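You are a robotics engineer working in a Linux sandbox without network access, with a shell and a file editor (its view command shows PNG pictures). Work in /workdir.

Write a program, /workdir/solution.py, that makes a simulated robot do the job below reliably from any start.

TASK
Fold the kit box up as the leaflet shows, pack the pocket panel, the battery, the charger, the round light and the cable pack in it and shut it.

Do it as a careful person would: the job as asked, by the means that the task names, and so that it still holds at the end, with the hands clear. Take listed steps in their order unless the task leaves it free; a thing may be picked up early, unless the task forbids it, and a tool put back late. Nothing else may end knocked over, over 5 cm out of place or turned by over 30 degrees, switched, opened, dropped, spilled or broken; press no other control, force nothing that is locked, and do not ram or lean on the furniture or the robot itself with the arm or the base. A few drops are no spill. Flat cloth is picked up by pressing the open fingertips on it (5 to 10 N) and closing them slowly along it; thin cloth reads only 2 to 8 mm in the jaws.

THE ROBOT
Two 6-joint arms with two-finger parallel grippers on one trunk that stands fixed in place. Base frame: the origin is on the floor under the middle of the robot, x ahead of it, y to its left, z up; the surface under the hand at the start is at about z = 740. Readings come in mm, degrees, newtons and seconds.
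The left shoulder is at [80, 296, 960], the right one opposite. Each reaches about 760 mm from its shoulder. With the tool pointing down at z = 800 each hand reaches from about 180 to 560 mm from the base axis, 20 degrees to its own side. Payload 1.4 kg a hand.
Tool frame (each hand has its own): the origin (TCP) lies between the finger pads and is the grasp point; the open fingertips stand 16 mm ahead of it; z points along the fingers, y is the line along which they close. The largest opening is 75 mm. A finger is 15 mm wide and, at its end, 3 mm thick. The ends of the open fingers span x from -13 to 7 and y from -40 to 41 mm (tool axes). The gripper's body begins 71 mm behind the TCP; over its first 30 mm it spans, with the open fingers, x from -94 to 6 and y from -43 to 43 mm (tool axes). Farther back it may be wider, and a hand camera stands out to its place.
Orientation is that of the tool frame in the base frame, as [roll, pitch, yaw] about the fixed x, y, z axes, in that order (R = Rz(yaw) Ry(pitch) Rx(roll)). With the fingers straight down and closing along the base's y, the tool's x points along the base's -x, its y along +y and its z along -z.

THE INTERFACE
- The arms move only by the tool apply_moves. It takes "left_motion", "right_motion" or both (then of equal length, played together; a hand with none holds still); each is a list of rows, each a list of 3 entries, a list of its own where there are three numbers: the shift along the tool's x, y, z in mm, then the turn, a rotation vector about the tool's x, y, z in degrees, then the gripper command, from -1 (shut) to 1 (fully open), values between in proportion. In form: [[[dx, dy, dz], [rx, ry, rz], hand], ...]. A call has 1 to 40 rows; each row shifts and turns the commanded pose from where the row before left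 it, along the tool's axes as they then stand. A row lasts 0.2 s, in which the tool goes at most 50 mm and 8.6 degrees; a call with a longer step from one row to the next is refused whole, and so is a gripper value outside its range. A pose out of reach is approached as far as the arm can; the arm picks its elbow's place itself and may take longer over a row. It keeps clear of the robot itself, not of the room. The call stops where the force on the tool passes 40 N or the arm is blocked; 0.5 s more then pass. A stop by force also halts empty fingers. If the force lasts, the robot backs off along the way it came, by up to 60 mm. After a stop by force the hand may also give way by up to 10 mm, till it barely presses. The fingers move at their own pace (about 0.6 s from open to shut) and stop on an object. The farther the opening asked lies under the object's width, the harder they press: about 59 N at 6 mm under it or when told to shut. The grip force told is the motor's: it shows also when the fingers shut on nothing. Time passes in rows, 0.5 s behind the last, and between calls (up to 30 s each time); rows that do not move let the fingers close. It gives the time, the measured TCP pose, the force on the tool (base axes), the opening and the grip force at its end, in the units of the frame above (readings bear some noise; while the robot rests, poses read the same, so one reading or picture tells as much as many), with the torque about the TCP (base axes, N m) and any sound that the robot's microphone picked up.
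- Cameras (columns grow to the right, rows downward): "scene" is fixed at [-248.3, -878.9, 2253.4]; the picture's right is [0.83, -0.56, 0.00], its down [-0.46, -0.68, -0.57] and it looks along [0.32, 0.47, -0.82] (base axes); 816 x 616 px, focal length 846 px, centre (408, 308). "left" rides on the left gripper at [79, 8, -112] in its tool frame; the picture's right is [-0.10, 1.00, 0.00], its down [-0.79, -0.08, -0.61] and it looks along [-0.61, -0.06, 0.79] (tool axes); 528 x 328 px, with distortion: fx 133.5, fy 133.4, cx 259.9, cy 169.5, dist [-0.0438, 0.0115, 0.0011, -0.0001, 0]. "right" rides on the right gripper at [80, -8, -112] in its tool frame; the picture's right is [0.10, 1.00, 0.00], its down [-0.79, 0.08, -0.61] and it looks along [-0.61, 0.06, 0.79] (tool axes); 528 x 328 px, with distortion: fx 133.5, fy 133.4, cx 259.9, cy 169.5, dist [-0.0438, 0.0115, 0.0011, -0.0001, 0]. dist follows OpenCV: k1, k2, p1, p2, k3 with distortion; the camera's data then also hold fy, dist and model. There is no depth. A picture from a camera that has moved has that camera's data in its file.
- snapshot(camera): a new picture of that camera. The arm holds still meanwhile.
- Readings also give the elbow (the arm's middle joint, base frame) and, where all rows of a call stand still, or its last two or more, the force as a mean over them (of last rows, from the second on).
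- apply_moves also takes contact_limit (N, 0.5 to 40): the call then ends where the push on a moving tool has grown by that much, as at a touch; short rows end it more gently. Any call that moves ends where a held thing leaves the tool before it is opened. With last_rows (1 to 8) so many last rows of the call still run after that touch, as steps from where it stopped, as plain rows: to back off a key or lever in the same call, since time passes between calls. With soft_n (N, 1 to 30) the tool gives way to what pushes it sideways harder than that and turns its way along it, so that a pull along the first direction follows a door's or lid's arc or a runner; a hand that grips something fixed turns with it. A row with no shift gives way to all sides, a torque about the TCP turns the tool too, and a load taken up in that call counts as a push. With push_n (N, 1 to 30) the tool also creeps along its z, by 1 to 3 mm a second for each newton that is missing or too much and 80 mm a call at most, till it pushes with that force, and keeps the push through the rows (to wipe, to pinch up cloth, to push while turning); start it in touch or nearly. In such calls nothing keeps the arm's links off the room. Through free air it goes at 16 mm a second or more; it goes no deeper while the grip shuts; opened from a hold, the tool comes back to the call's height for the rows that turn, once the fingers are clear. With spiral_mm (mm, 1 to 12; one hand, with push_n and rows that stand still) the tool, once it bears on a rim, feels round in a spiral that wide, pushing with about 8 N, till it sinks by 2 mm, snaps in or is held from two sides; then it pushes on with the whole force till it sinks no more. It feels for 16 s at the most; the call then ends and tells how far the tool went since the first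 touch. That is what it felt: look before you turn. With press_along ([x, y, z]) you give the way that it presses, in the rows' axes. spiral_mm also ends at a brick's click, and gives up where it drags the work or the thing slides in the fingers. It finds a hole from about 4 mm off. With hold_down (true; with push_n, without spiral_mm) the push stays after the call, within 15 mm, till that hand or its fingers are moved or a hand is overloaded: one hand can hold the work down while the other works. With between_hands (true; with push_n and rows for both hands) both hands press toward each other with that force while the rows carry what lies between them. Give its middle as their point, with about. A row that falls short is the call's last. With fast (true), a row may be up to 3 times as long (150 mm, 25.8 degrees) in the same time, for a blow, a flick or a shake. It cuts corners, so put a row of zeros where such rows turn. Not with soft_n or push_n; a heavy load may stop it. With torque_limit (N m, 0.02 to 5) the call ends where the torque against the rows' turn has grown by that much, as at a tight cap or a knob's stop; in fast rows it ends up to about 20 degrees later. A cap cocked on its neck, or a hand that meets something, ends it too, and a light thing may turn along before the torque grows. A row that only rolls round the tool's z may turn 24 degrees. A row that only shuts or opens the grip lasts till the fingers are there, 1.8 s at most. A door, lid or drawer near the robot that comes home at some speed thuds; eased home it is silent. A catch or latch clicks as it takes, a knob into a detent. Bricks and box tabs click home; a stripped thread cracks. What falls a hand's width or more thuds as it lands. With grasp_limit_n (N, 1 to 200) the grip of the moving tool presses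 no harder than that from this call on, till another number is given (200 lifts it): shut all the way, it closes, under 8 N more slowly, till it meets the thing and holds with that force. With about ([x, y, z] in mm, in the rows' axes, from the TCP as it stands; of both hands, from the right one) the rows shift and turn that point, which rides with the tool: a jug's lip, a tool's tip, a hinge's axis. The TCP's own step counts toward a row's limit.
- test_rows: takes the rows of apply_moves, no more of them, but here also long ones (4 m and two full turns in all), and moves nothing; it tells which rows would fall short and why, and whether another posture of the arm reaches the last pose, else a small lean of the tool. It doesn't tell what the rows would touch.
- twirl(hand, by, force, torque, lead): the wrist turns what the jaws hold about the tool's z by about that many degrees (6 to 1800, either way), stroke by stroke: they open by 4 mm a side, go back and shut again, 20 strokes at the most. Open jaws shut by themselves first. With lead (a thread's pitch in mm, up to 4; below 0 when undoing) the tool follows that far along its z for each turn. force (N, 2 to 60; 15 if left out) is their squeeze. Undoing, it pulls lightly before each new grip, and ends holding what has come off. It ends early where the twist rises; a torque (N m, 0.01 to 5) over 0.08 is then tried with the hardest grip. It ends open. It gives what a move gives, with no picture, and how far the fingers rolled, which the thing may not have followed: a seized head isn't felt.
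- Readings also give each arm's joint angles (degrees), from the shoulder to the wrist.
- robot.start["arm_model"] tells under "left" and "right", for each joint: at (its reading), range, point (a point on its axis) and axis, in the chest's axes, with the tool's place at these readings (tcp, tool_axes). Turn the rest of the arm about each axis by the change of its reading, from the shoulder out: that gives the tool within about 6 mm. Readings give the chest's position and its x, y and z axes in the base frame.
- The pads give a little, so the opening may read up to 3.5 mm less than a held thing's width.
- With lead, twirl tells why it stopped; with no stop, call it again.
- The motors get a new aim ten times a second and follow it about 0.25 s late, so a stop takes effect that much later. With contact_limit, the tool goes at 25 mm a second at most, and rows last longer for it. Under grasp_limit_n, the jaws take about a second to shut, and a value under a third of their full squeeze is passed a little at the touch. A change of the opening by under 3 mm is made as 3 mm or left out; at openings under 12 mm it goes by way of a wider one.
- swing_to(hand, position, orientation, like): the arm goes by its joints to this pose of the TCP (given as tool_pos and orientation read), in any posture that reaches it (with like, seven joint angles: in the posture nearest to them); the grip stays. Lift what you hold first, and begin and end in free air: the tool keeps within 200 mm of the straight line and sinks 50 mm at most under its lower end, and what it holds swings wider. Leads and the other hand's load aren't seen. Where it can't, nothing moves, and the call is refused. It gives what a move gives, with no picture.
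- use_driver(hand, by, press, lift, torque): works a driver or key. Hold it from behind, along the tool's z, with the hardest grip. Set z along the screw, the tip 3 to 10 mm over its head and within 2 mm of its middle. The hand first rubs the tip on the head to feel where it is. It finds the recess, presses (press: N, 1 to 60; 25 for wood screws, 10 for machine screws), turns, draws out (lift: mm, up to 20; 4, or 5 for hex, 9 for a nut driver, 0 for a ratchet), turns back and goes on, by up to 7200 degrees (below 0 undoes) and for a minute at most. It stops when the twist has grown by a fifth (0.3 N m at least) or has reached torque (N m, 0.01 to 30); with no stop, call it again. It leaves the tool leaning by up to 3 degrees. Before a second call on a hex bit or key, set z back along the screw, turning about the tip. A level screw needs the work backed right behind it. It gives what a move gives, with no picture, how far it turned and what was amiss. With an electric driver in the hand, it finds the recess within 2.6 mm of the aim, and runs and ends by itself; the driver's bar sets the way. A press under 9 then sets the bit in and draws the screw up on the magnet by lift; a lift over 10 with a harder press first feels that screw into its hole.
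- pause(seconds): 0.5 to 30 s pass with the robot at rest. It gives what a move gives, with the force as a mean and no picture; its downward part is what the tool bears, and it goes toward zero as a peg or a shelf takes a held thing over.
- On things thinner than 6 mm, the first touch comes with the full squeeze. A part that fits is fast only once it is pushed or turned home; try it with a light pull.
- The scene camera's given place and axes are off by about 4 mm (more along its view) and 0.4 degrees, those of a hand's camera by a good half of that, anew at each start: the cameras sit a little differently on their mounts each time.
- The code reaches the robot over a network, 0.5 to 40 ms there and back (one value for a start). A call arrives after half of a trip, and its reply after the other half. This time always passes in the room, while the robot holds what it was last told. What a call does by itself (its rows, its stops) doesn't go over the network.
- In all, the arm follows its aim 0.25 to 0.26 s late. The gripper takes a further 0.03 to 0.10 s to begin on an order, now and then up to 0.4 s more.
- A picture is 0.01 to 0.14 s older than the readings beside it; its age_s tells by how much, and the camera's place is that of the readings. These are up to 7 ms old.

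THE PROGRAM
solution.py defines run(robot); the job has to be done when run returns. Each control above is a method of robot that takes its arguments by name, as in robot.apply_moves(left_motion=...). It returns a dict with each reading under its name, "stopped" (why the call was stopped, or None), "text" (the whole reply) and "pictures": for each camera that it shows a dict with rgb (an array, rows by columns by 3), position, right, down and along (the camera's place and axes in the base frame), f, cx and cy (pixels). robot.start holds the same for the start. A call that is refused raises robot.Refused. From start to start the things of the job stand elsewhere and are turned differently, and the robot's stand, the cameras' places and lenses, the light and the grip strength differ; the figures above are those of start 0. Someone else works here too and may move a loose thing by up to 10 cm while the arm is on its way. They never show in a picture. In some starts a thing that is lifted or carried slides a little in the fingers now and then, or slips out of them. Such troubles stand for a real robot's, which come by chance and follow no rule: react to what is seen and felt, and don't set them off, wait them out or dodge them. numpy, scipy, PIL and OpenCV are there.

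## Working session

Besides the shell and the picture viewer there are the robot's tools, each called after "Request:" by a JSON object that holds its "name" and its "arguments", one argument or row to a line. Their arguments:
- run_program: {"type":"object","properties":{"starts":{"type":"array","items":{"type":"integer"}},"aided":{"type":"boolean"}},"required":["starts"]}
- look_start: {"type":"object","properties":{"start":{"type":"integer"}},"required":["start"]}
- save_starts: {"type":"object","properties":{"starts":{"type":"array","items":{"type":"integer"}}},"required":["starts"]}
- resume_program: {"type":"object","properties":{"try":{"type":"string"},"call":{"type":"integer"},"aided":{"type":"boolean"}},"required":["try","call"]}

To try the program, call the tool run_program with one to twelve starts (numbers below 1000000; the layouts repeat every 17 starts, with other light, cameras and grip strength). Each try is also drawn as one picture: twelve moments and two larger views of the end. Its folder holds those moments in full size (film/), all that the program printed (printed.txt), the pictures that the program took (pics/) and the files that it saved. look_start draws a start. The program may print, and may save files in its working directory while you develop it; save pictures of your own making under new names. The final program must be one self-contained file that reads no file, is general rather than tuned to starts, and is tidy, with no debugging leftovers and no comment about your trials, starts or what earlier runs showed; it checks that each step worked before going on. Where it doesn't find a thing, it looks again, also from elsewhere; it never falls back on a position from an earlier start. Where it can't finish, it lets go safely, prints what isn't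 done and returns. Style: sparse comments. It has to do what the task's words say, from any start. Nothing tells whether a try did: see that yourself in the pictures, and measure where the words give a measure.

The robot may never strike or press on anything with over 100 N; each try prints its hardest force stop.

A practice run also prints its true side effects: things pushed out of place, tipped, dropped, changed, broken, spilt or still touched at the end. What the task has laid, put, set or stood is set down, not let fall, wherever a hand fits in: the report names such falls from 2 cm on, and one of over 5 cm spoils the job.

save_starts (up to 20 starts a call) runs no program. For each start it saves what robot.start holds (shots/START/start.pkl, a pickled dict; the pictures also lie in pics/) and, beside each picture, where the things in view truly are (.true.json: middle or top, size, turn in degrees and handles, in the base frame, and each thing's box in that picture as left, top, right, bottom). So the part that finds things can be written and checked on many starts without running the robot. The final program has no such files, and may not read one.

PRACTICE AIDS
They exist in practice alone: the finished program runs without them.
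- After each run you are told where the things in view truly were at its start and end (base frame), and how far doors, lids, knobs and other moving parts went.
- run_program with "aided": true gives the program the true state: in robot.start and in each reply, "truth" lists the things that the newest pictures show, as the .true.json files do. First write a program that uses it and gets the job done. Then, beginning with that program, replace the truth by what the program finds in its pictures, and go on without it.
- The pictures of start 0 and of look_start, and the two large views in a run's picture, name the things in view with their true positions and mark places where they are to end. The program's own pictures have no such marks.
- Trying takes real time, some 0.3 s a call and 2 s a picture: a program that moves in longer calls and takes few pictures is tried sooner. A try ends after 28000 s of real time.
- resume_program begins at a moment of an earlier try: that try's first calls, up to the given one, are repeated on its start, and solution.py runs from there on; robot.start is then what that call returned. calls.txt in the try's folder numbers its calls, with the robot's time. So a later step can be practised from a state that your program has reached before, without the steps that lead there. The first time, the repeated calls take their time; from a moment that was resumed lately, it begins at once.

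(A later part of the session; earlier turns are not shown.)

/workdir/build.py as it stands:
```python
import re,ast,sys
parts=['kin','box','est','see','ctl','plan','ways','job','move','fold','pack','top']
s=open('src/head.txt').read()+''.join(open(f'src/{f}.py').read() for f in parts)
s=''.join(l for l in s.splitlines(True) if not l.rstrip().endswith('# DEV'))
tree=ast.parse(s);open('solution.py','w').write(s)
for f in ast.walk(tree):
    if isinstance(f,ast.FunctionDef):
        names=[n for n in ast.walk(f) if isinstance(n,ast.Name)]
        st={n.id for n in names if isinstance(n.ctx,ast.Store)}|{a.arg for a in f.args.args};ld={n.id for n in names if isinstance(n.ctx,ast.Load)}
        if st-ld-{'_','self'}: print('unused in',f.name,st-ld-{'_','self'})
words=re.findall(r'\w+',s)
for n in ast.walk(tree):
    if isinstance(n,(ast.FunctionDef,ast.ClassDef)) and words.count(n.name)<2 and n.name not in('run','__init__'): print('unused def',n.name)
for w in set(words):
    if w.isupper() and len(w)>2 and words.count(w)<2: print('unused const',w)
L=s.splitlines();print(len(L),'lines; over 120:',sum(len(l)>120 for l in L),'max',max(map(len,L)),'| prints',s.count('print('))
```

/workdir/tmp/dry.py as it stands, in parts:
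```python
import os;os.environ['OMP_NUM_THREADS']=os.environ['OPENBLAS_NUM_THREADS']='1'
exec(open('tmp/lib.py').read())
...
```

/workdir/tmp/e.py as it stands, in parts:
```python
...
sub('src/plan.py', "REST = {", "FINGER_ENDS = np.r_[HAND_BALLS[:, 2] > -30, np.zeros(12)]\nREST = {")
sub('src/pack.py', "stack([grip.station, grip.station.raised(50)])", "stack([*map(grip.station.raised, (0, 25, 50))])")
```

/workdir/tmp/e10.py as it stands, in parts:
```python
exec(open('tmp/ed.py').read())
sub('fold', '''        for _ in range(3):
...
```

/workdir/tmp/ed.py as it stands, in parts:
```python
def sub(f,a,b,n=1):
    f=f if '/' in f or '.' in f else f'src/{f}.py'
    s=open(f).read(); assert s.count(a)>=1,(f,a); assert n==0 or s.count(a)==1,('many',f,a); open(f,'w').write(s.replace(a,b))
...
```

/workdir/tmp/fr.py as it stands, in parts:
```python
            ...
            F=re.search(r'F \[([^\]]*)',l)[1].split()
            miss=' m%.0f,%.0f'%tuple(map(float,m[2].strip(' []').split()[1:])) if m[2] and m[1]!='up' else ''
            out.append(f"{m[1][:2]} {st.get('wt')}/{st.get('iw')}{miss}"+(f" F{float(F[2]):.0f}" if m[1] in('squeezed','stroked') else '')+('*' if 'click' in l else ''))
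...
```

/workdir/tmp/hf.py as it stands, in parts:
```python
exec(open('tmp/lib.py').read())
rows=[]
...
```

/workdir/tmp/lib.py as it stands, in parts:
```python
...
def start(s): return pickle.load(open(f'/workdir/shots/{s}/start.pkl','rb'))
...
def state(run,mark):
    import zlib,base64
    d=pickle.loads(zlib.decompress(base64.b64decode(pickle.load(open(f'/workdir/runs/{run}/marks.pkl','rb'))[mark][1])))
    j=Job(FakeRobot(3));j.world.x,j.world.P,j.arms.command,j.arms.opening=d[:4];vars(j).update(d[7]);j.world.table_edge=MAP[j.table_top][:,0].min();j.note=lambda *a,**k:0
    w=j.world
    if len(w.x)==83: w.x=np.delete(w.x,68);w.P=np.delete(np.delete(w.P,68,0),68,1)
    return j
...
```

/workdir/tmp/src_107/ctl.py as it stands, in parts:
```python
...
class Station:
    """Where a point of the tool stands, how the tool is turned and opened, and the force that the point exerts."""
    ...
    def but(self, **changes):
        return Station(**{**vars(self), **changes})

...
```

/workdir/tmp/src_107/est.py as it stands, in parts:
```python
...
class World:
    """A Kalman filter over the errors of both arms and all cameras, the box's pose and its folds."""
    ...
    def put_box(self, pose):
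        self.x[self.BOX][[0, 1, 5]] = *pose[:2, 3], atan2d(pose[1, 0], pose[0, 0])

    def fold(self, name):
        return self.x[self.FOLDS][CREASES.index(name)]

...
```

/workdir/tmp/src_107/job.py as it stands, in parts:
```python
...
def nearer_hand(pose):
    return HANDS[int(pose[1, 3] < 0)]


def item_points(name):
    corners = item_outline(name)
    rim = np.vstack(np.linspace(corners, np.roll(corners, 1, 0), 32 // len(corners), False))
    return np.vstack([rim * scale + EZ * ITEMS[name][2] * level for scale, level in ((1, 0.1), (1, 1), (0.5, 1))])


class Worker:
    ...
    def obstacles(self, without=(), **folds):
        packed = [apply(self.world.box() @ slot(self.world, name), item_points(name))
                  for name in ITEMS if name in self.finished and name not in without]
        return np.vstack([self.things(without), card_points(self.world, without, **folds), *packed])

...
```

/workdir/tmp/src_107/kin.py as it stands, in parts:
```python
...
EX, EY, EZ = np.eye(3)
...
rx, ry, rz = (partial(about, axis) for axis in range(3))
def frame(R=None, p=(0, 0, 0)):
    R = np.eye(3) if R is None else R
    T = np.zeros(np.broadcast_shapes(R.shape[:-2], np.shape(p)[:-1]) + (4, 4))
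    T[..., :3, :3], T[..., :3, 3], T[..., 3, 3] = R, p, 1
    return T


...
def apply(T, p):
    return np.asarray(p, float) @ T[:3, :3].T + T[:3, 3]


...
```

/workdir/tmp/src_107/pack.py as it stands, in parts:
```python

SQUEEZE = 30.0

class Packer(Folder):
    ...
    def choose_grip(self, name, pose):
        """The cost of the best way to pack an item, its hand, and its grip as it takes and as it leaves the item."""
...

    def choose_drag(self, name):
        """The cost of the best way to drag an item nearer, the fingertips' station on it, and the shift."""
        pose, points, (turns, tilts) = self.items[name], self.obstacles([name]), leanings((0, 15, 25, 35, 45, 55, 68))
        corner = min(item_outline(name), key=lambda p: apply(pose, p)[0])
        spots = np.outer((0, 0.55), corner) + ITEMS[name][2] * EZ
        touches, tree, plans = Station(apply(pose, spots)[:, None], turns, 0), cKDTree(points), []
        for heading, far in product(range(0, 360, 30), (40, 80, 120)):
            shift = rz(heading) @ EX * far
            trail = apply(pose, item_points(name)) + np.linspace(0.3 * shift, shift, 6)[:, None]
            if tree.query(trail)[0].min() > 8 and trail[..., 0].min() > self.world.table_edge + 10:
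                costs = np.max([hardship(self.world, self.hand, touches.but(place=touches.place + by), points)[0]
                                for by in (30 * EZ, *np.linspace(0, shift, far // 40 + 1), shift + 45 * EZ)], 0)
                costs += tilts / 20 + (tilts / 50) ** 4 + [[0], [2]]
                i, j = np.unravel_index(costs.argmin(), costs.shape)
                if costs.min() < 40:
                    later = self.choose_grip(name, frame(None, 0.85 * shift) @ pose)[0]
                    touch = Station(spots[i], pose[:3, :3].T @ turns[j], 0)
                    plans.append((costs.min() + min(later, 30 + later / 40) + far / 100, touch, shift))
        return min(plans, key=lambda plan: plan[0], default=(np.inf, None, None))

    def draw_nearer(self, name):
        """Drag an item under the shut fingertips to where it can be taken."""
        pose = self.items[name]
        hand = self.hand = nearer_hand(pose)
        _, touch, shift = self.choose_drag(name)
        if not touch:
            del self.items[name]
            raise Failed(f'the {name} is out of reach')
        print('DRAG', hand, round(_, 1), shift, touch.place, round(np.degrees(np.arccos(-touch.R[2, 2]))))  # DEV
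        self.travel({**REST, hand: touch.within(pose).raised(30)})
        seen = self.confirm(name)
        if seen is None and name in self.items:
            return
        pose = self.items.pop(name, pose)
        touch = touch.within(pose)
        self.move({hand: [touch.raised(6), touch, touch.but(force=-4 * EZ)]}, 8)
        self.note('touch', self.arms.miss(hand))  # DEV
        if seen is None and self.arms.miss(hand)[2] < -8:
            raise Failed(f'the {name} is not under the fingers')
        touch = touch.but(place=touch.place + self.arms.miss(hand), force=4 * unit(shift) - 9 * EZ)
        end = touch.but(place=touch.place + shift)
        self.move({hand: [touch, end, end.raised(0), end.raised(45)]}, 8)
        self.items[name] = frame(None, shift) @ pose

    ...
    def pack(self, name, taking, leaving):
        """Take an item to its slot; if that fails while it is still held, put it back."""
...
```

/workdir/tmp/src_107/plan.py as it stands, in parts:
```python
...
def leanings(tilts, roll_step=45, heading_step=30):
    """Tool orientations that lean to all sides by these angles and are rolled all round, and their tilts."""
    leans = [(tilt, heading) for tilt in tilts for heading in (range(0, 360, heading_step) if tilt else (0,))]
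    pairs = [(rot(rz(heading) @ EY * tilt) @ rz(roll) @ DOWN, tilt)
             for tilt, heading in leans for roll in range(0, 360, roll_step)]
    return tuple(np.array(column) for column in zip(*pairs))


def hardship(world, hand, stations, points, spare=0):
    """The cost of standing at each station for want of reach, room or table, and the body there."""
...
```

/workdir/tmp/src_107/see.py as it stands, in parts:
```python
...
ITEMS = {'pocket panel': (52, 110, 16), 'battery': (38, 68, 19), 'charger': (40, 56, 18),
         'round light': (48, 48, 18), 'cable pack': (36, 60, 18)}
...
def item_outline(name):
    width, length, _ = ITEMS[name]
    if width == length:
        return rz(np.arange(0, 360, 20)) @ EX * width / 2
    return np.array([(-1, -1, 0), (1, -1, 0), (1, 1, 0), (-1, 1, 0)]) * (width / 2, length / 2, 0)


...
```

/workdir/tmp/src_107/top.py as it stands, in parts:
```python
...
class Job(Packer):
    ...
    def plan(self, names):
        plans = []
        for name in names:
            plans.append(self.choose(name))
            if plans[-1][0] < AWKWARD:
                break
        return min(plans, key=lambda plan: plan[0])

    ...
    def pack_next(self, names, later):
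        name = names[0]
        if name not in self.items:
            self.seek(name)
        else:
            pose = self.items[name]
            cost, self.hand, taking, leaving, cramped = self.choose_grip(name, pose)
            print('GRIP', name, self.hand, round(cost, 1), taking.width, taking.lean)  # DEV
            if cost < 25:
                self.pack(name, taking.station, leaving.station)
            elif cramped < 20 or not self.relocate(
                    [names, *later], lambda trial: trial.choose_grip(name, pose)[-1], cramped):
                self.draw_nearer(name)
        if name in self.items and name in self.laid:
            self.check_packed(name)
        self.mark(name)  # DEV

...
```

```bash
cd /workdir && cat > tmp/pat.py <<'E'
import glob,sys,os,itertools,cv2,numpy as np
ims=[]
for d in sorted(glob.glob(f'runs/{sys.argv[1]}*')):
    L=[l.split() for l in open(d+'/calls.txt') if l[0].isdigit()]
    pics={int(os.path.basename(f)[:3]):f for f in glob.glob(d+'/pics/*.png')}
    s=''.join('m' if l[3]=='apply_moves' else 'p' if l[3]=='pause' else pics.get(int(l[0]),'_?').split('_')[-1][0].upper() for l in L)
    out=''.join((str(len(list(g))) if k=='m' else k*len(list(g))) for k,g in itertools.groupby(s))
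    print(d[-3:],out.replace('LR',' ')[14:])
E
python3 tmp/pat.py 107; python3 tmp/pat.py 096
```

```text
300 R?1R1?S10???1??19??1??3???1??19??1??3p2??1??3p2R?1 3p2?L1?L3???1??3p2??1??24R?1R?10??1??10??1R?4p2??1??3? 1??3p2??1R?3???1??3p2R?1?L3 ?1??3p2 1?3S?L4?1?3? 4R1?3?3? 4?1L3???4?1L3???4?1?L5RL3?L3??1RL?
301 R?1R1?S19??1??3??L1R?19??1??3p2??1??3p2R?1??3p2??1R?3???1R?3p2??1?L25 1??10??1??4p2??1 3R??1??3p2 1 3???1?L3p2??1RS3???1??3p2R?1?3? 4?1L3 ?4S1L3???4R1?3RR?4?1?3L3???4?1 5L?3??2L?3L?3??1???
302 R?1R1?S19??1??3??L1??19??1??3p2??1??3p2R?1??3p2?L1??3??L1?L3p2??1 28??1??10??1??4p2??1 3???1??3p2R?1R?3p2?L1??3??L1S?3p2??1L3R??4?1R3R??4?1R3???4R1?3R??4R1?3RR?4?1??5??3L?3 1???
303 1R?1R1S?19??1??19??1??3p2??1?L3p2??1??3R?L1??3p2 1?L3p2S?1R?20R?1R?10??1??10?L1??4p2??1R?3???1??3p2??1R?3???1 3p2?L1S?3???1??3p2??1L3 ?4?1L3 ?4S1L3???4?1?3RR?4?1?3 R4R1L?5??3L?3?L1L??
304 R?1R1?S19??1??3??L1??19??1??3p2??1??3p2R?1??3p2?L1??3??L1?L3p2??1 25R?1??8???1??10 1?L4p2??1RS3???1??3p2R?1R?3???1 3p2?L1S?3???1??3p2??1L1S1L3???4?1R3L3 ?4?1R3?R?4L1R3?R?4?1?3RR?4?1??5??3?L3 1???
305 1R?1R1?S19??1??3??L1??8S??1R?19??1??3p2??1??3p2?L1??3p2R?1R?3p2?L1?L24 1??10??1??3???1??4p2??1??3??L1??3p2RS1 3p2??1R?3???1RS3p2??1?3L3???4?1L3? 4?1?3 ?4?1?3RR?4?1R3 R4R1L?5L?3L?3?L1L??
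306 R?1R1?S19??1??19??1??3p2??1??3p2??1??3 ?1R?3p2?L1??3p2RS1 3???1?L3p2??1??21??1R?8???1??12?L1?L4p2??1 3R??1??3p2??1R?3???1??3??L1??3p2R?1??3 ?1 3p2?L1?3RS?4?1?3??L4L1S3???4R1R3? 4?1?3??L4?1R?5RL3?L3??1 L
307 R?1R1?S19??1??3??L1??19??1??3p2??1??3p2R?1??3p2?L1??3??L1?L3p2??1 20 1?L10??1??4p2??1R?3???1??3p2?L1??3p2 1?L3? 1?L3p2??1R3?1?3?1R3R3L3 ?4?1R3???4?1?3?3R??4?1R3??R4?1L3???4?1?L5L?3L?2??3??3L?1???
308 1R?1R1?S3R??1?L19??1??19??1??3p2??1??3p2R?1??3p2?L1??3p2R?1 3???1 3p2??1??3? 1??21??1RS8???1??10??1 4p2??1??3p2??1??3???1R?3???1??3p2R?1??3 ?1R?3p2?L1?1?1R3R3???4L1?3RS?4?1?3?3R?R4R1?3R??4R1?3RR?4?1??5?L3??3L?1? 
309 R?1R1?S19??1??3???1R?19??1??3p2??1??3p2R?1??3p2??1R?3???1R?3p2??1?L21 1?L10??1??4p2??1 3???1??3p2R?1R?3???1?L3p2??1RS3???1??3p2??1?3?3?3?3?3?3R3R3?3R3???4?1?3???4?1?1?1R3R??4?1R3 R4R1R3? 4?1?L5??3??3L?1???
210 R?1R1?S19??1??3??L1??19??1??3p2??1??3p2??1??3 ?1 3p2?L1??3??L1S?3p2??1 21R?1R?8???1??9 ?1R?10S?1R?3???1??4p2??1??3??L1??6RS?1 3p2?L1??3??L1S?3???1?L3 ?1??3 ?1R?4p2R?1?L4p2?L1S?4p2S?1R?4p2R?1 4p2 1?L4p2?L1??4p2??2
211 1R?1L1?S19??1??3???1R?3???1 19??1??3p2??1??3p2 1??3p2?L1??3p2 1 3p2?L1??24?L1??10??1??4p2??1 3R??1??3p2R?1 3p2??1R?3???1RS3p2??1?3L3p3? 1?L1??1 1?L1??1??1L1?3??R4?1?3? 4L1?3 ?4S1R3 R4R1R3? 4?1?L5L?3L?3??1RL?
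212 1R?1L1?S19??1??3??L1??19??1??3p2??1??3p2R?1??3p2?L1??3p2R?1R?25??1??12??1??4p2 1?L3???1??3p2R?1R?3p2?L1??3??L1S?3p2??1L3L3???4?1R3 S4?1?3R??4R1?3R??4?1?3RR?4?1??5??3?L2?L3??3L?1??L
213 R?1R1?S3R??1?L19??1??3???1 19??1??3p2??1??3p2 1??3p2??1R?3p2 1?L24 1??10??1??4p2??1 3???1??3p2R?1R?3p2?L1??3??L1S?3p2??1L3R3???4?1R3 S4?1?3R??4R1?3R??4?1?3R3??R4?1 5L?3?L3??1L??
214 1R?1L1?S19??1??19??1??3p2??1??3p2??1??3p2?L1??3p2R?1 3p2?L1??21?L1?L10??1??3???1??4p2??1??3???1R?3p2 1?L3???1??3p2??1 3R??1??3R??1R?3p2 1?3??L4R1?3S?L4?1R3R3???4R1?1L3???4?1?3???4?1?L5RL3?L3L?1? 
215 1R?1R1?S19??1??3??L1R?19??1??3p2??1??3p2 1??3p2??1R?3p2 1 24 1??10??1??4p2??1 3R??1??3p2 1 3p2??1R?3???1RS3p2??1?3 ?4?1L3 ?4S1L3?3 ?4?1R3??R4?1L3???4?1?L5L?3L?3??1RL?
216 1R?1R1?S19??1??3??L1??19??1??3p2??1??3p2R?1??3p2?L1??3??L1??3p2??1 21R?1 7???1??10 1?L3???1?L4p2??1??3p2??1R?3RS?1R?3p2?L1?L3???1?L3p2??1R3R??4L1?3?3RS?4?1?3?R?4R1?3R??4R1?3R3?R?4?1RL5?L3 3??1??L
221 1R?1L1?S19??1??10 ?1??19??1??3p2??1??3p2??1R?3???1R?3p2??1?L3 ?1?L3p2??1??24 1?L10??1??4p2??1??3? 1??3p2??1R?3???1??3p2R?1?L3 ?1??3p2?L1??3S?L1??3p2??1R3L3 ?4?1R3R??4?1R3???4R1?3??L4?1R3???4?1?R5 3??3??1? 
222 1R?1L1?S19??1??3??L1??19??1??3p2??1??3p2R?1??3p2?L1??3??L1??3p2??1 20 1?L10??1??4p2?L1??3???1??3p2?L1??3p2 1?L3? 1?L3p2??1R3?3???4L1?3RS?4?1?3?3??R4R1?3?R?4L1R3?R?4?1??5??3L?3 1???
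223 1R?1L1?S3R??1?L19??1??19??1??3p2??1??3p2R?1??3 ?1 3p2?L1??3p2RS1 25??1??12??1??4p2 1 3???1??3p2?L1??3p2?L1??3??L1S?3p2??1L3R3???4?1R3 S4?1?3R3???4L1R3?R?4?1R3??R4?1L?5??3?L3?L1L??
```

```bash
cd /workdir && cat > tmp/packed.py <<'E'
import glob,sys,os,re,cv2,numpy as np
ims=[]
for d in sorted(glob.glob(f'runs/{sys.argv[1]}*')):
    L=[l.split() for l in open(d+'/calls.txt') if l[0].isdigit()]
    s=''.join('s' if l[3]=='snapshot' else 'm' for l in L)
    fs=sorted(f for f in glob.glob(d+'/pics/*.png') if not os.path.basename(f).startswith('000'))
    k=[m.start() for m in re.finditer('smssmmmmmss',s)][-1]
    f=fs[s[:k].count('s')]
    im=cv2.imread(f)[20:300,64:464].copy();cv2.putText(im,d[-3:]+' '+os.path.basename(f),(4,16),0,.5,(0,255,255),1);ims.append(im)
while len(ims)%4: ims.append(ims[0]*0)
cv2.imwrite('tmp/packed.png',np.vstack([np.hstack(ims[i:i+4]) for i in range(0,len(ims),4)]))
E
python3 tmp/packed.py 107
```

```text
(no output)
```

View /workdir/tmp/packed.png

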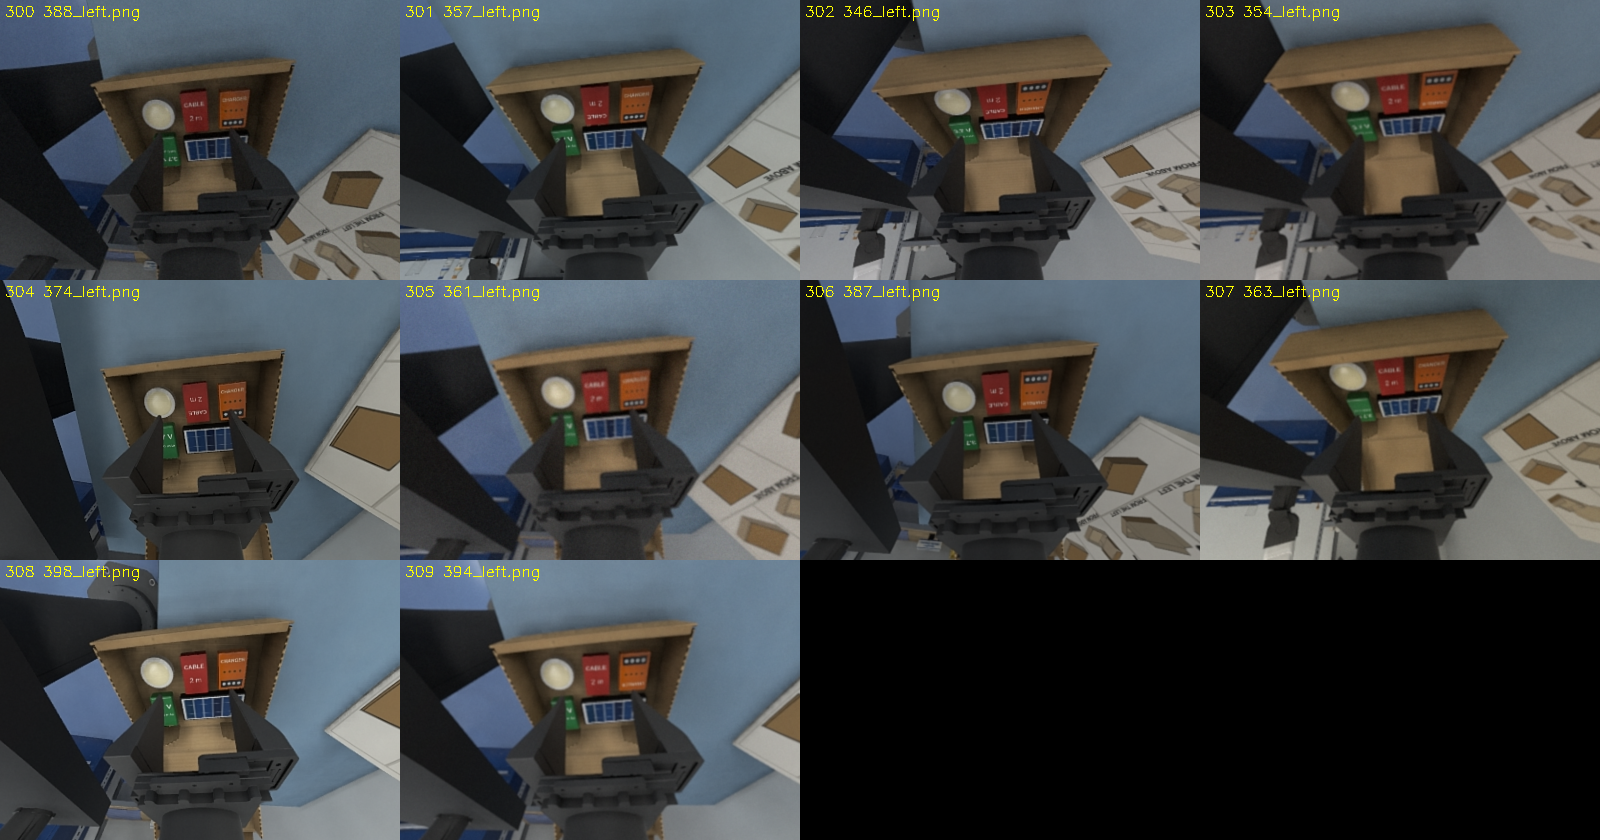

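```bash
cd /workdir && cat > tmp/seq.py <<'E'
import glob,sys,os,re,cv2,numpy as np
d=glob.glob(f'runs/{sys.argv[1]}*')[0]
L=[l.split() for l in open(d+'/calls.txt') if l[0].isdigit()]
s=''.join('s' if l[3]=='snapshot' else 'p' if l[3]=='pause' else 'm' for l in L)
fs=sorted(f for f in glob.glob(d+'/pics/*.png') if not os.path.basename(f).startswith('000'))
k=s.rindex('pmmss')+5;idx=[i for i in range(k,len(s)) if s[i]=='s'][:12];ims=[]
for i in idx:
    f=fs[s[:i].count('s')];im=cv2.resize(cv2.imread(f),(528,328))[20:300,64:464].copy();cv2.putText(im,f'{L[i][0]} {L[i][1]}s '+os.path.basename(f),(4,16),0,.5,(0,255,255),1);ims.append(im)
cv2.imwrite('tmp/seq.png',np.vstack([np.hstack(ims[i:i+4]) for i in range(0,len(ims),4)]))
E
python3 tmp/seq.py 107_start309
```

```text
(no output)
```

View /workdir/tmp/seq.png

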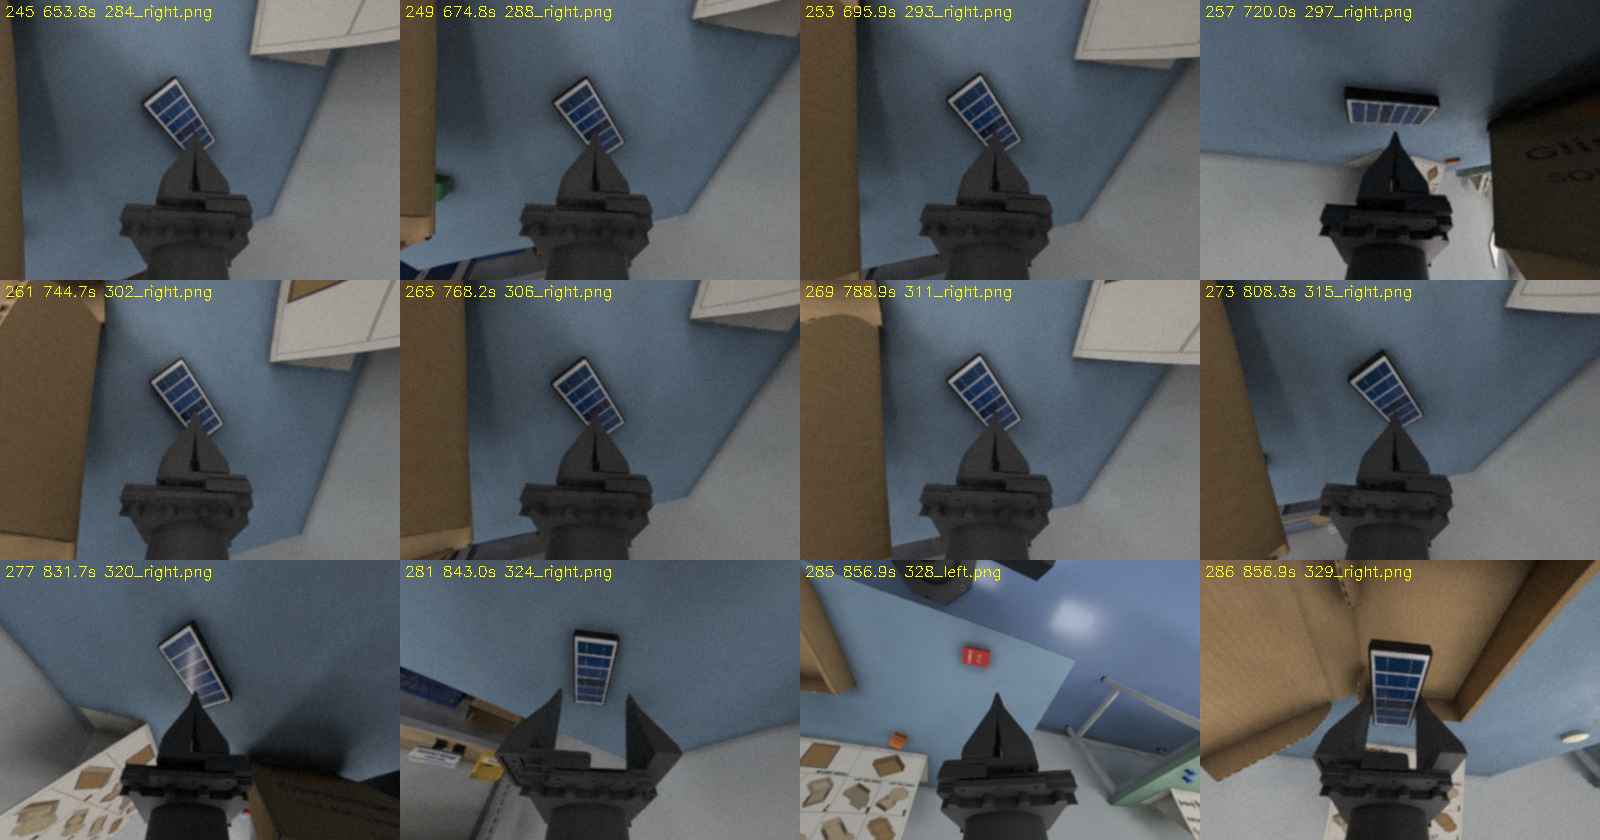

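```bash
cd /workdir && cat > tmp/dr.py <<'E'
exec(open('tmp/lib.py').read())
j=state('102_start224','flap');name='pocket panel'
print(j.world.x[World.BOX],j.items[name][:3,3],[round(j.world.fold(n)) for n in ('back','lid','flap','wing+')])
j.world.put_box(frame(rz(7),(381,-16,740)));j.hand='right'
pose=j.items[name];t=time.time()
ys=range(-160,-561,-40);print('    ',*['%4d'%y for y in ys])
for x in range(700,379,-40):
    print(x,'',*['%4.0f'%min(999,j.choose_grip(name,frame(pose[:3,:3],(x,y,pose[2,3])))[0]) for y in ys])
print(time.time()-t)
for k in range(8):
    pose=j.items[name];c=j.choose_grip(name,pose)[0];print(pose[:3,3],round(c,1),end=' ')
    if c<25: break
    t=time.time();cost,touch,shift=j.choose_drag(name);print(round(cost,1),shift,touch.place,round(np.degrees(np.arccos(-touch.R[2,2]))),round(time.time()-t))
    j.items[name]=frame(None,.9*shift)@pose
E
python3 tmp/dr.py; sed -n '/^class Grip/,/^def ways_for/p' src/ways.py; sed -n '/^def ways_for/,$p' src/ways.py; sed -n '/^def hardship/,/^def [a-gi-z]/p' src/plan.py
```

```text
[376.8 -27.1  -0.    0.    0.    8. ] [ 613. -238.  740.] [35, 7, 65, 91]
     -160 -200 -240 -280 -320 -360 -400 -440 -480 -520 -560
700   430  394  354  328  314  311  319  338  350  366  391
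660   281  233  203  183  189  183  177  191  215  250  298
620   153  123  104   92  106   90   88   96  111  135  169
580    79   65   50   90   94   79    8    5    9   69   88
540    56   54   62   48   86   74    2    3    3    3    4
500    51   68   77   46   72   36    1    1    1    2    3
460    57   73   75   60   59   46    1    1    1    1    1
420    47   67   73   73   56   57    1    1    1    1    1
380    43   66   76   81   55   61    1    1    1    1    1
4.896739959716797
[ 613. -238.  740.] 92.7 33.4 [-20.  -34.6   0. ] [ 0.  0. 16.] 25 15
[ 595.  -269.2  740. ] 66.8 32.6 [ -0. -40.   0.] [ 0.  0. 16.] 15 16
[ 595.  -305.2  740. ] 58.6 4.7 [ -60.  -103.9    0. ] [ 0.  0. 16.] 15 18
[ 541.  -398.7  740. ] 2.2 class Grip:
    """One way to hold an item."""

    def __init__(self, world, name, around, lean):
        width, length, _ = ITEMS[name]
        self.slot, self.lean, self.width = slot(world, name), lean, length if around % 180 else width
        self.station = Station((0, 0, 4.5 + abs(lean) / 8), rz(around + 90) @ ry(lean) @ DOWN, 75)
        self.cost = abs(lean) / 9 + (self.width - width) / 15

    def sketch(self):
        return [self.station.but(opening=self.width + 4).raised(by).within(self.slot) for by in (0, 30, 70)]


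def ways_for(world, name):
def ways_for(world, name):
    flips, leans = (-1, 1), (0, -12, 12)
    if name in ITEMS:
        width, length, _ = ITEMS[name]
        arounds = range(0, 360, 30 if width == length else 90 if length < 62 else 180)
        return [Grip(world, name, *way) for way in product(arounds, (*leans, -24, 24))]
    if name == 'front':
        return [Roll(world, name, *way) for way in product((-15, 0, 15), flips)]
    if name == 'lip':
        return [Lip(world, 'flap', *way) for way in product((-50, -25, 0, 25, 50), flips, leans)]
    if name == 'back':
        return [Rear(world, name, *way) for way in product((-30, 0, 30), flips, (*leans, -24, 24))]
    if name == 'lid':
        return [Shut(world, *way) for way in product((-30, 0, 30), flips, (0, -15, 15, -30, 30))]
    if 'ear' in name:
        lasts = [OVERFOLD[name[:4]][0]] + [last for last in (120, 80) if set_after(last) > world.fold(name) + 15]
        clear_of_wall = (1, 0), (1, -12), (1, -22), (-1, 0), (-1, -12), (-1, 12), (-1, 22)
        return [Twist(world, name, world.fold(name), *grip, *way)
                for grip, *way in product(clear_of_wall, (0, 15), lasts)]
    if name == 'flap':
        return [Turn(world, name, *way) for way in product(flips, (0, -15, 15, -30, 30), (0, 20))]
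    if 'wing' in name:
        return [Turn(world, name, -1, *way) for way in product((14, 22), (0, 15, 30))]
    return [Lift(world, name, *way) for way in product((-70, -35, 0, 35, 70), flips, leans)]
def hardship(world, hand, stations, points, spare=0):
    """The cost of standing at each station for want of reach, room or table, and the body there."""
    q, command = postures(world, hand, stations)
    balls = body(world, hand, q, stations.opening)
    margin = np.minimum(slack(q), slack(command))
    margin = np.minimum(margin, room_to_trunk(told_body(hand, command, stations.opening)) - 4)
    room = room_around(balls, points, spare)
    unborne = (stations.place[..., 2] < TABLE + 4.3) & (stations.place[..., 0] < world.table_edge + 12)
    return shortfall(margin, 12) + shortfall(room, 12) + 50 * ((margin < 1) | unborne) + 20 * (room < 3), balls


def detours(hand, a, b):
```

```bash
cd /workdir && cat > tmp/e11.py <<'E'
exec(open('tmp/ed.py').read())
s=open('src/pack.py').read()
a=s.index('    def choose_drag(');b=s.index('    def draw_nearer(')
s=s[:a]+'''    def free_shifts(self, name, points):
        """The straight shifts that an item has room for, each with the cost of packing it from there."""
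        pose, tree = self.items[name], cKDTree(points)
        for along, far in product(rz(np.arange(0, 360, 30)) @ EX, range(40, 321, 40)):
            trail = apply(pose, item_points(name)) + np.linspace(min(0.3 * far, 36), far, 10)[:, None, None] * along
            if tree.query(trail)[0].min() > 8 and trail[..., 0].min() > self.world.table_edge + 10:
                yield far, far * along, self.choose_grip(name, frame(None, 0.85 * far * along) @ pose)[0]

    def choose_drag(self, name):
        """The cost of the best drag toward where an item can be taken, the fingertips' station on it, and the shift."""
        pose, points, (turns, tilts) = self.items[name], self.obstacles([name]), leanings((0, 15, 25, 35, 45, 55, 68))
        corner = min(item_outline(name), key=lambda p: apply(pose, p)[0])
        spots = np.outer((0, 0.55), corner) + ITEMS[name][2] * EZ
        touches, shifts = Station(apply(pose, spots)[:, None], turns, 0), list(self.free_shifts(name, points))
        goals, plans = [shift for _, shift, later in shifts if later < 0.6 * HANDY], []
        for far, shift, later in shifts:
            if far > 120:
                continue
            costs = np.max([hardship(self.world, self.hand, touches.but(place=touches.place + by), points)[0]
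                            for by in (30 * EZ, *np.linspace(0, shift, far // 40 + 1), shift + 45 * EZ)], 0)
            costs += tilts / 20 + (tilts / 50) ** 4 + [[0], [2]]
            i, j = np.unravel_index(costs.argmin(), costs.shape)
            if later > HANDY:
                later = 30 + min((np.linalg.norm(goal - shift) / 3 for goal in goals), default=later / 40)
            if costs.min() < 40:
                plans.append((costs.min() + later + far / 100, Station(spots[i], pose[:3, :3].T @ turns[j], 0), shift))
        return min(plans, key=lambda plan: plan[0], default=(np.inf, None, None))

'''+s[b:]
s=s.replace('SQUEEZE = 30.0','SQUEEZE, HANDY = 30.0, 25.0')
open('src/pack.py','w').write(s)
sub('top','if cost < 25:','if cost < HANDY:')
E
python3 tmp/e11.py; nproc
cat > tmp/dr2.py <<'E'
import os
os.environ['OMP_NUM_THREADS']=os.environ['OPENBLAS_NUM_THREADS']='1'
exec(open('tmp/lib.py').read())
NEW=Packer.choose_drag
g=dict(globals());exec(open('tmp/src_107/pack.py').read(),g);OLD=g['Packer'].choose_drag
def one(a):
    run,name,box,old=a
    j=state(run,'flap');Packer.choose_drag=OLD if old else NEW
    if box: j.world.put_box(frame(rz(box[2]),(*box[:2],740)))
    out=[]
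    for k in range(6):
        pose=j.items[name];j.hand=nearer_hand(pose);c=j.choose_grip(name,pose)[0]
        if c<25: out.append('OK%.0f'%c);break
        cost,touch,shift=j.choose_drag(name)
        if not touch: out.append('NONE');break
        out.append('%.0f,%.0f'%tuple(shift[:2]));j.items[name]=frame(None,.88*shift)@pose
    return f"{run[-3:]} {name[:6]} {box} {'old' if old else 'new'} "+' '.join(out)
cases=[('102_start224','pocket panel',b) for b in [(381,-16,7),(390,-20,8),(386,-28,10),(400,-10,12),(395,-30,14)]]
for run in sorted(glob.glob('runs/102_*')+glob.glob('runs/084_*')):
    try: j=state(run[5:],'flap')
    except Exception as e: continue
    cases+=[(run[5:],n,None) for n in j.items if j.choose_grip(n,j.items[n])[0]>25 and j.choose_grip(n,j.items[n])[-1]<20]
from multiprocessing import Pool
with Pool(os.cpu_count() if os.cpu_count()<9 else 8) as p:
    for r in p.imap(one,[(*c,o) for c in cases for o in (1,0)]): print(r,flush=True)
E
timeout 570 python3 tmp/dr2.py
```

```text
2
224 pocket (381, -16, 7) old -20,-35 -0,-40 -60,-104 OK2
224 pocket (381, -16, 7) new -60,-104 -104,-60 OK1
224 pocket (390, -20, 8) old -0,-40 0,40 -0,-40 0,40 -0,-40 0,40
224 pocket (390, -20, 8) new -60,-104 -60,-104 OK1
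224 pocket (386, -28, 10) old -0,-40 -69,-40 -60,-104 OK2
224 pocket (386, -28, 10) new -60,-104 -60,-104 OK1
224 pocket (400, -10, 12) old -40,-69 -60,-104 OK1
224 pocket (400, -10, 12) new -60,-104 -60,-104 OK1
224 pocket (395, -30, 14) old -69,-40 -35,-20 -20,-35 -0,-120 OK1
224 pocket (395, -30, 14) new -60,-104 -60,-104 OK1
128 pocket None old -104,60 OK3
128 pocket None new -104,60 OK3
128 cable  None old -120,0 OK1
128 cable  None new -120,0 OK1
130 charge None old -60,-104 OK5
130 charge None new -60,-104 OK5
131 cable  None old -120,0 OK3
131 cable  None new -120,0 OK3
134 batter None old 20,-35 OK2
134 batter None new 20,-35 OK2
135 pocket None old -104,60 OK1
135 pocket None new -104,60 OK1
219 batter None old 40,0 OK2
219 batter None new 40,0 OK2
220 pocket None old -104,60 OK1
220 pocket None new -104,60 OK1
224 pocket None old -20,-35 -0,-40 -0,-120 OK13
224 pocket None new -60,-104 -60,-104 OK1
```

```bash
cd /workdir && cat > tmp/dr3.py <<'E'
import os
os.environ['OMP_NUM_THREADS']=os.environ['OPENBLAS_NUM_THREADS']='1'
exec(open('tmp/lib.py').read())
runs=[]
for run in sorted(glob.glob('runs/102_*')+glob.glob('runs/084_*')):
    try: state(run[5:],'flap');runs.append(run[5:])
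    except Exception as e: continue
def one(seed):
    rng=np.random.default_rng(seed)
    while True:
        run=rng.choice(runs);j=state(run,'flap');name=rng.choice(list(j.items))
        j.items[name]=pose=frame(None,rz(rng.uniform(0,360))@EX*rng.uniform(30,100))@j.items[name]@frame(rz(rng.uniform(-30,30)))
        P=apply(pose,item_points(name))
        if cKDTree(j.obstacles([name])).query(P)[0].min()<10 or P[:,0].min()<j.world.table_edge+10: continue
        g=j.choose_grip(name,pose)
        if g[0]>25 and g[-1]<20: break
    out=[str(pose[:2,3].round())]
    for k in range(6):
        pose=j.items[name];j.hand=nearer_hand(pose);c=j.choose_grip(name,pose)[0]
        if c<25: out.append('OK%.0f'%c);break
        cost,touch,shift=j.choose_drag(name)
        if not touch: out.append('NONE');break
        out.append('%.0f,%.0f'%tuple(shift[:2]));j.items[name]=frame(None,.88*shift)@pose
    return f"{seed} {run[-3:]} {name[:6]} "+' '.join(out)
from multiprocessing import Pool
with Pool(2) as p:
    for r in p.imap(one,range(44)): print(r,flush=True)
E
timeout 560 python3 tmp/dr3.py
```

```text
0 131 cable  [727. 414.] -120,0 -120,0 OK1
1 220 charge [666. 402.] -120,0 OK4
2 219 batter [ 223. -368.] 80,0 OK2
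3 244 pocket [ 584. -494.] -80,0 OK2
4 220 charge [674. 363.] -120,0 OK4
5 128 pocket [ 766. -401.] -120,0 -120,0 OK1
6 227 pocket [ 621. -499.] -104,60 OK2
7 244 round  [329. 246.] -40,69 OK0
8 128 pocket [ 644. -395.] -104,60 OK1
9 220 round  [645. 244.] -104,60 OK0
10 128 charge [653. 422.] -120,0 OK2
11 128 pocket [ 738. -438.] -104,60 -104,60 OK1
12 219 batter [ 270. -234.] 20,-35 OK2
13 220 pocket [ 566. -528.] -80,0 OK1
14 131 cable  [614. 513.] -104,-60 OK1
15 134 batter [ 272. -243.] -0,-120 OK3
16 128 cable  [642. 400.] -104,-60 OK1
17 131 cable  [601. 490.] -69,-40 OK1
18 238 pocket [ 473. -172.] -40,-69 OK2
19 132 pocket [ 675. -381.] -69,40 OK3
20 238 batter [ 261. -415.] 40,0 OK2
21 220 charge [615. 467.] -120,0 OK2
22 128 charge [657. 438.] -104,-60 OK3
23 131 cable  [634. 531.] -69,-40 OK3
24 224 pocket [ 585. -189.] -60,-104 -0,-80 OK5
25 224 pocket [ 626. -155.] -69,40 OK7
26 128 cable  [705. 401.] -104,-60 OK3
27 220 pocket [ 582. -467.] -69,40 OK1
28 135 pocket [ 626. -540.] -104,60 OK3
29 220 pocket [ 637. -393.] -104,60 OK1
30 220 pocket [ 601. -499.] -60,104 OK1
31 219 batter [ 251. -280.] 35,-20 OK2
32 220 round  [663. 273.] -120,0 OK0
33 128 pocket [ 673. -375.] -69,40 OK3
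34 128 pocket [ 723. -435.] -120,0 OK6
35 128 pocket [ 752. -401.] -104,60 -120,0 OK1
36 132 pocket [ 659. -393.] -104,60 OK1
37 128 pocket [ 759. -345.] -120,0 -120,0 OK1
38 135 pocket [ 573. -511.] -69,40 OK1
39 131 cable  [657. 499.] -120,0 OK3
40 238 batter [ 248. -401.] 40,0 OK2
41 218 cable  [679. 319.] -80,0 OK3
42 132 pocket [ 687. -438.] -104,60 OK3
43 131 batter [ 348. -280.] -60,-104 OK2
```

```bash
cd /workdir && python3 build.py; cat src/head.txt; grep -n '#' solution.py | cut -c1-150; grep -n -i 'start\b\|trial\|earlier\|tuned' solution.py | cut -c1-140; grep -n "def up" -A3 solution.py
```

```text
unused in up {'angle'}
unused const MORPH_CLOSE
unused const INTER_LINEAR
unused const BORDER_CONSTANT
2171 lines; over 120: 0 max 120 | prints 3
"""Folds the kit box, packs its five items and shuts it.

The outline of the card, seen by all three cameras, tells where the box and its folds are and how far the arms are
off their readings. One hand holds the box down while the other folds; the box is shifted where a fold is out of
easy reach. After each step the box or the item is looked at again, and a step that has not worked is repeated.
"""
81:# Joints: base yaw, shoulder, elbow, wrist pitch, wrist yaw, roll; the same signs for both arms.
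151:# The blank, in its own frame: x across, y toward the front wall, z up from the table.
299:    # joint offsets, play, sag, the arm's foot, the camera's mount
577:# Width, length and height.
712:# Degrees that a joint yields for one N m: in its motor, and unread behind it.
1061:# Folded card springs back by more than a third: how far each panel is bent over, and for how many seconds.
1063:# Bending a side over leaves its ears turned outward.
1075:    SEAT, OVERLAP = 10, 5.5  # the angle that prying leaves, and how far the fingertip then goes under the edge
1119:        torque += np.interp(angle, (136, 148), (0, 280))  # a side's ears meet the blank
1251:    # The angles of back wall, lid and flap, and the force on the flap.
1336:# x, y and the direction of its width for each item in the box as the robot faces it, with room for the fingers.
1387:# Joints of the left arm for looking around; the right arm's are mirrored.
2065:# The least angle at which a fold that is let go counts as made, and the step after which it cannot be mended.
360:        self.reset(self.FOLDS.start + CREASES.index(name), angle, spread)
368:        start = self.ARM[hand].start
369:        self.reset(slice(start + 6, start + 12), 0, self.PLAY)
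379:            trials = [self.x + move for move in moves]
380:            scores = list(map(score, trials))
383:            self.x = trials[np.argmax(scores)]
759:        self.robot, self.world, self.reply = robot, world, robot.start
838:            for start, goal in zip(starts, goals):
839:                shift, turn = gap(start.pose(), goal.pose())
840:                change = np.linalg.norm(goal.force - start.force)
842:            for hand, start, goal in zip(paths, starts, goals):
843:                rows[hand] += [start.toward(goal, t / count) for t in np.arange(1, count + 1)]
1021:def route_options(world, hand, start, goal, opening, points, load):
1024:    routes = rate(detours(hand, start, goal))
1531:        """Bring one hand to the start of its way and hold the box down with the other."""
1649:        trial = copy(self)
1650:        trial.world = deepcopy(self.world)
1651:        trial.world.put_box(pose)
1652:        return trial
2108:            if plan[0] < AWKWARD or not self.relocate([names, *later], lambda trial: trial.plan(names)[0], plan[0]):
2134:                    [names, *later], lambda trial: trial.choose_grip(name, pose)[-1], cramped):
403:    def update(self, pictures, unsure):
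404-        """Take in pictures, starting from what is known or from a new search, whichever explains more edges."""
405-        afresh = deepcopy(self)
406-        counts = list(map(self.absorb, pictures))
--
1290:    def up(self, angle):
1291-        return EZ
1292-
1293-    def astride(self, height):
--
1329:    def up(self, angle):
1330-        return -1.5 * self.panel(angle)[:3, 1]
1331-
1332-    def astride(self, height):
```

```bash
cd /workdir && mkdir -p tmp/src_108 && cp src/* tmp/src_108/ && cp solution.py tmp/solution_108.py && grep -c "DEV\|truth\|open(\|pickle" solution.py
```

```text
0
```

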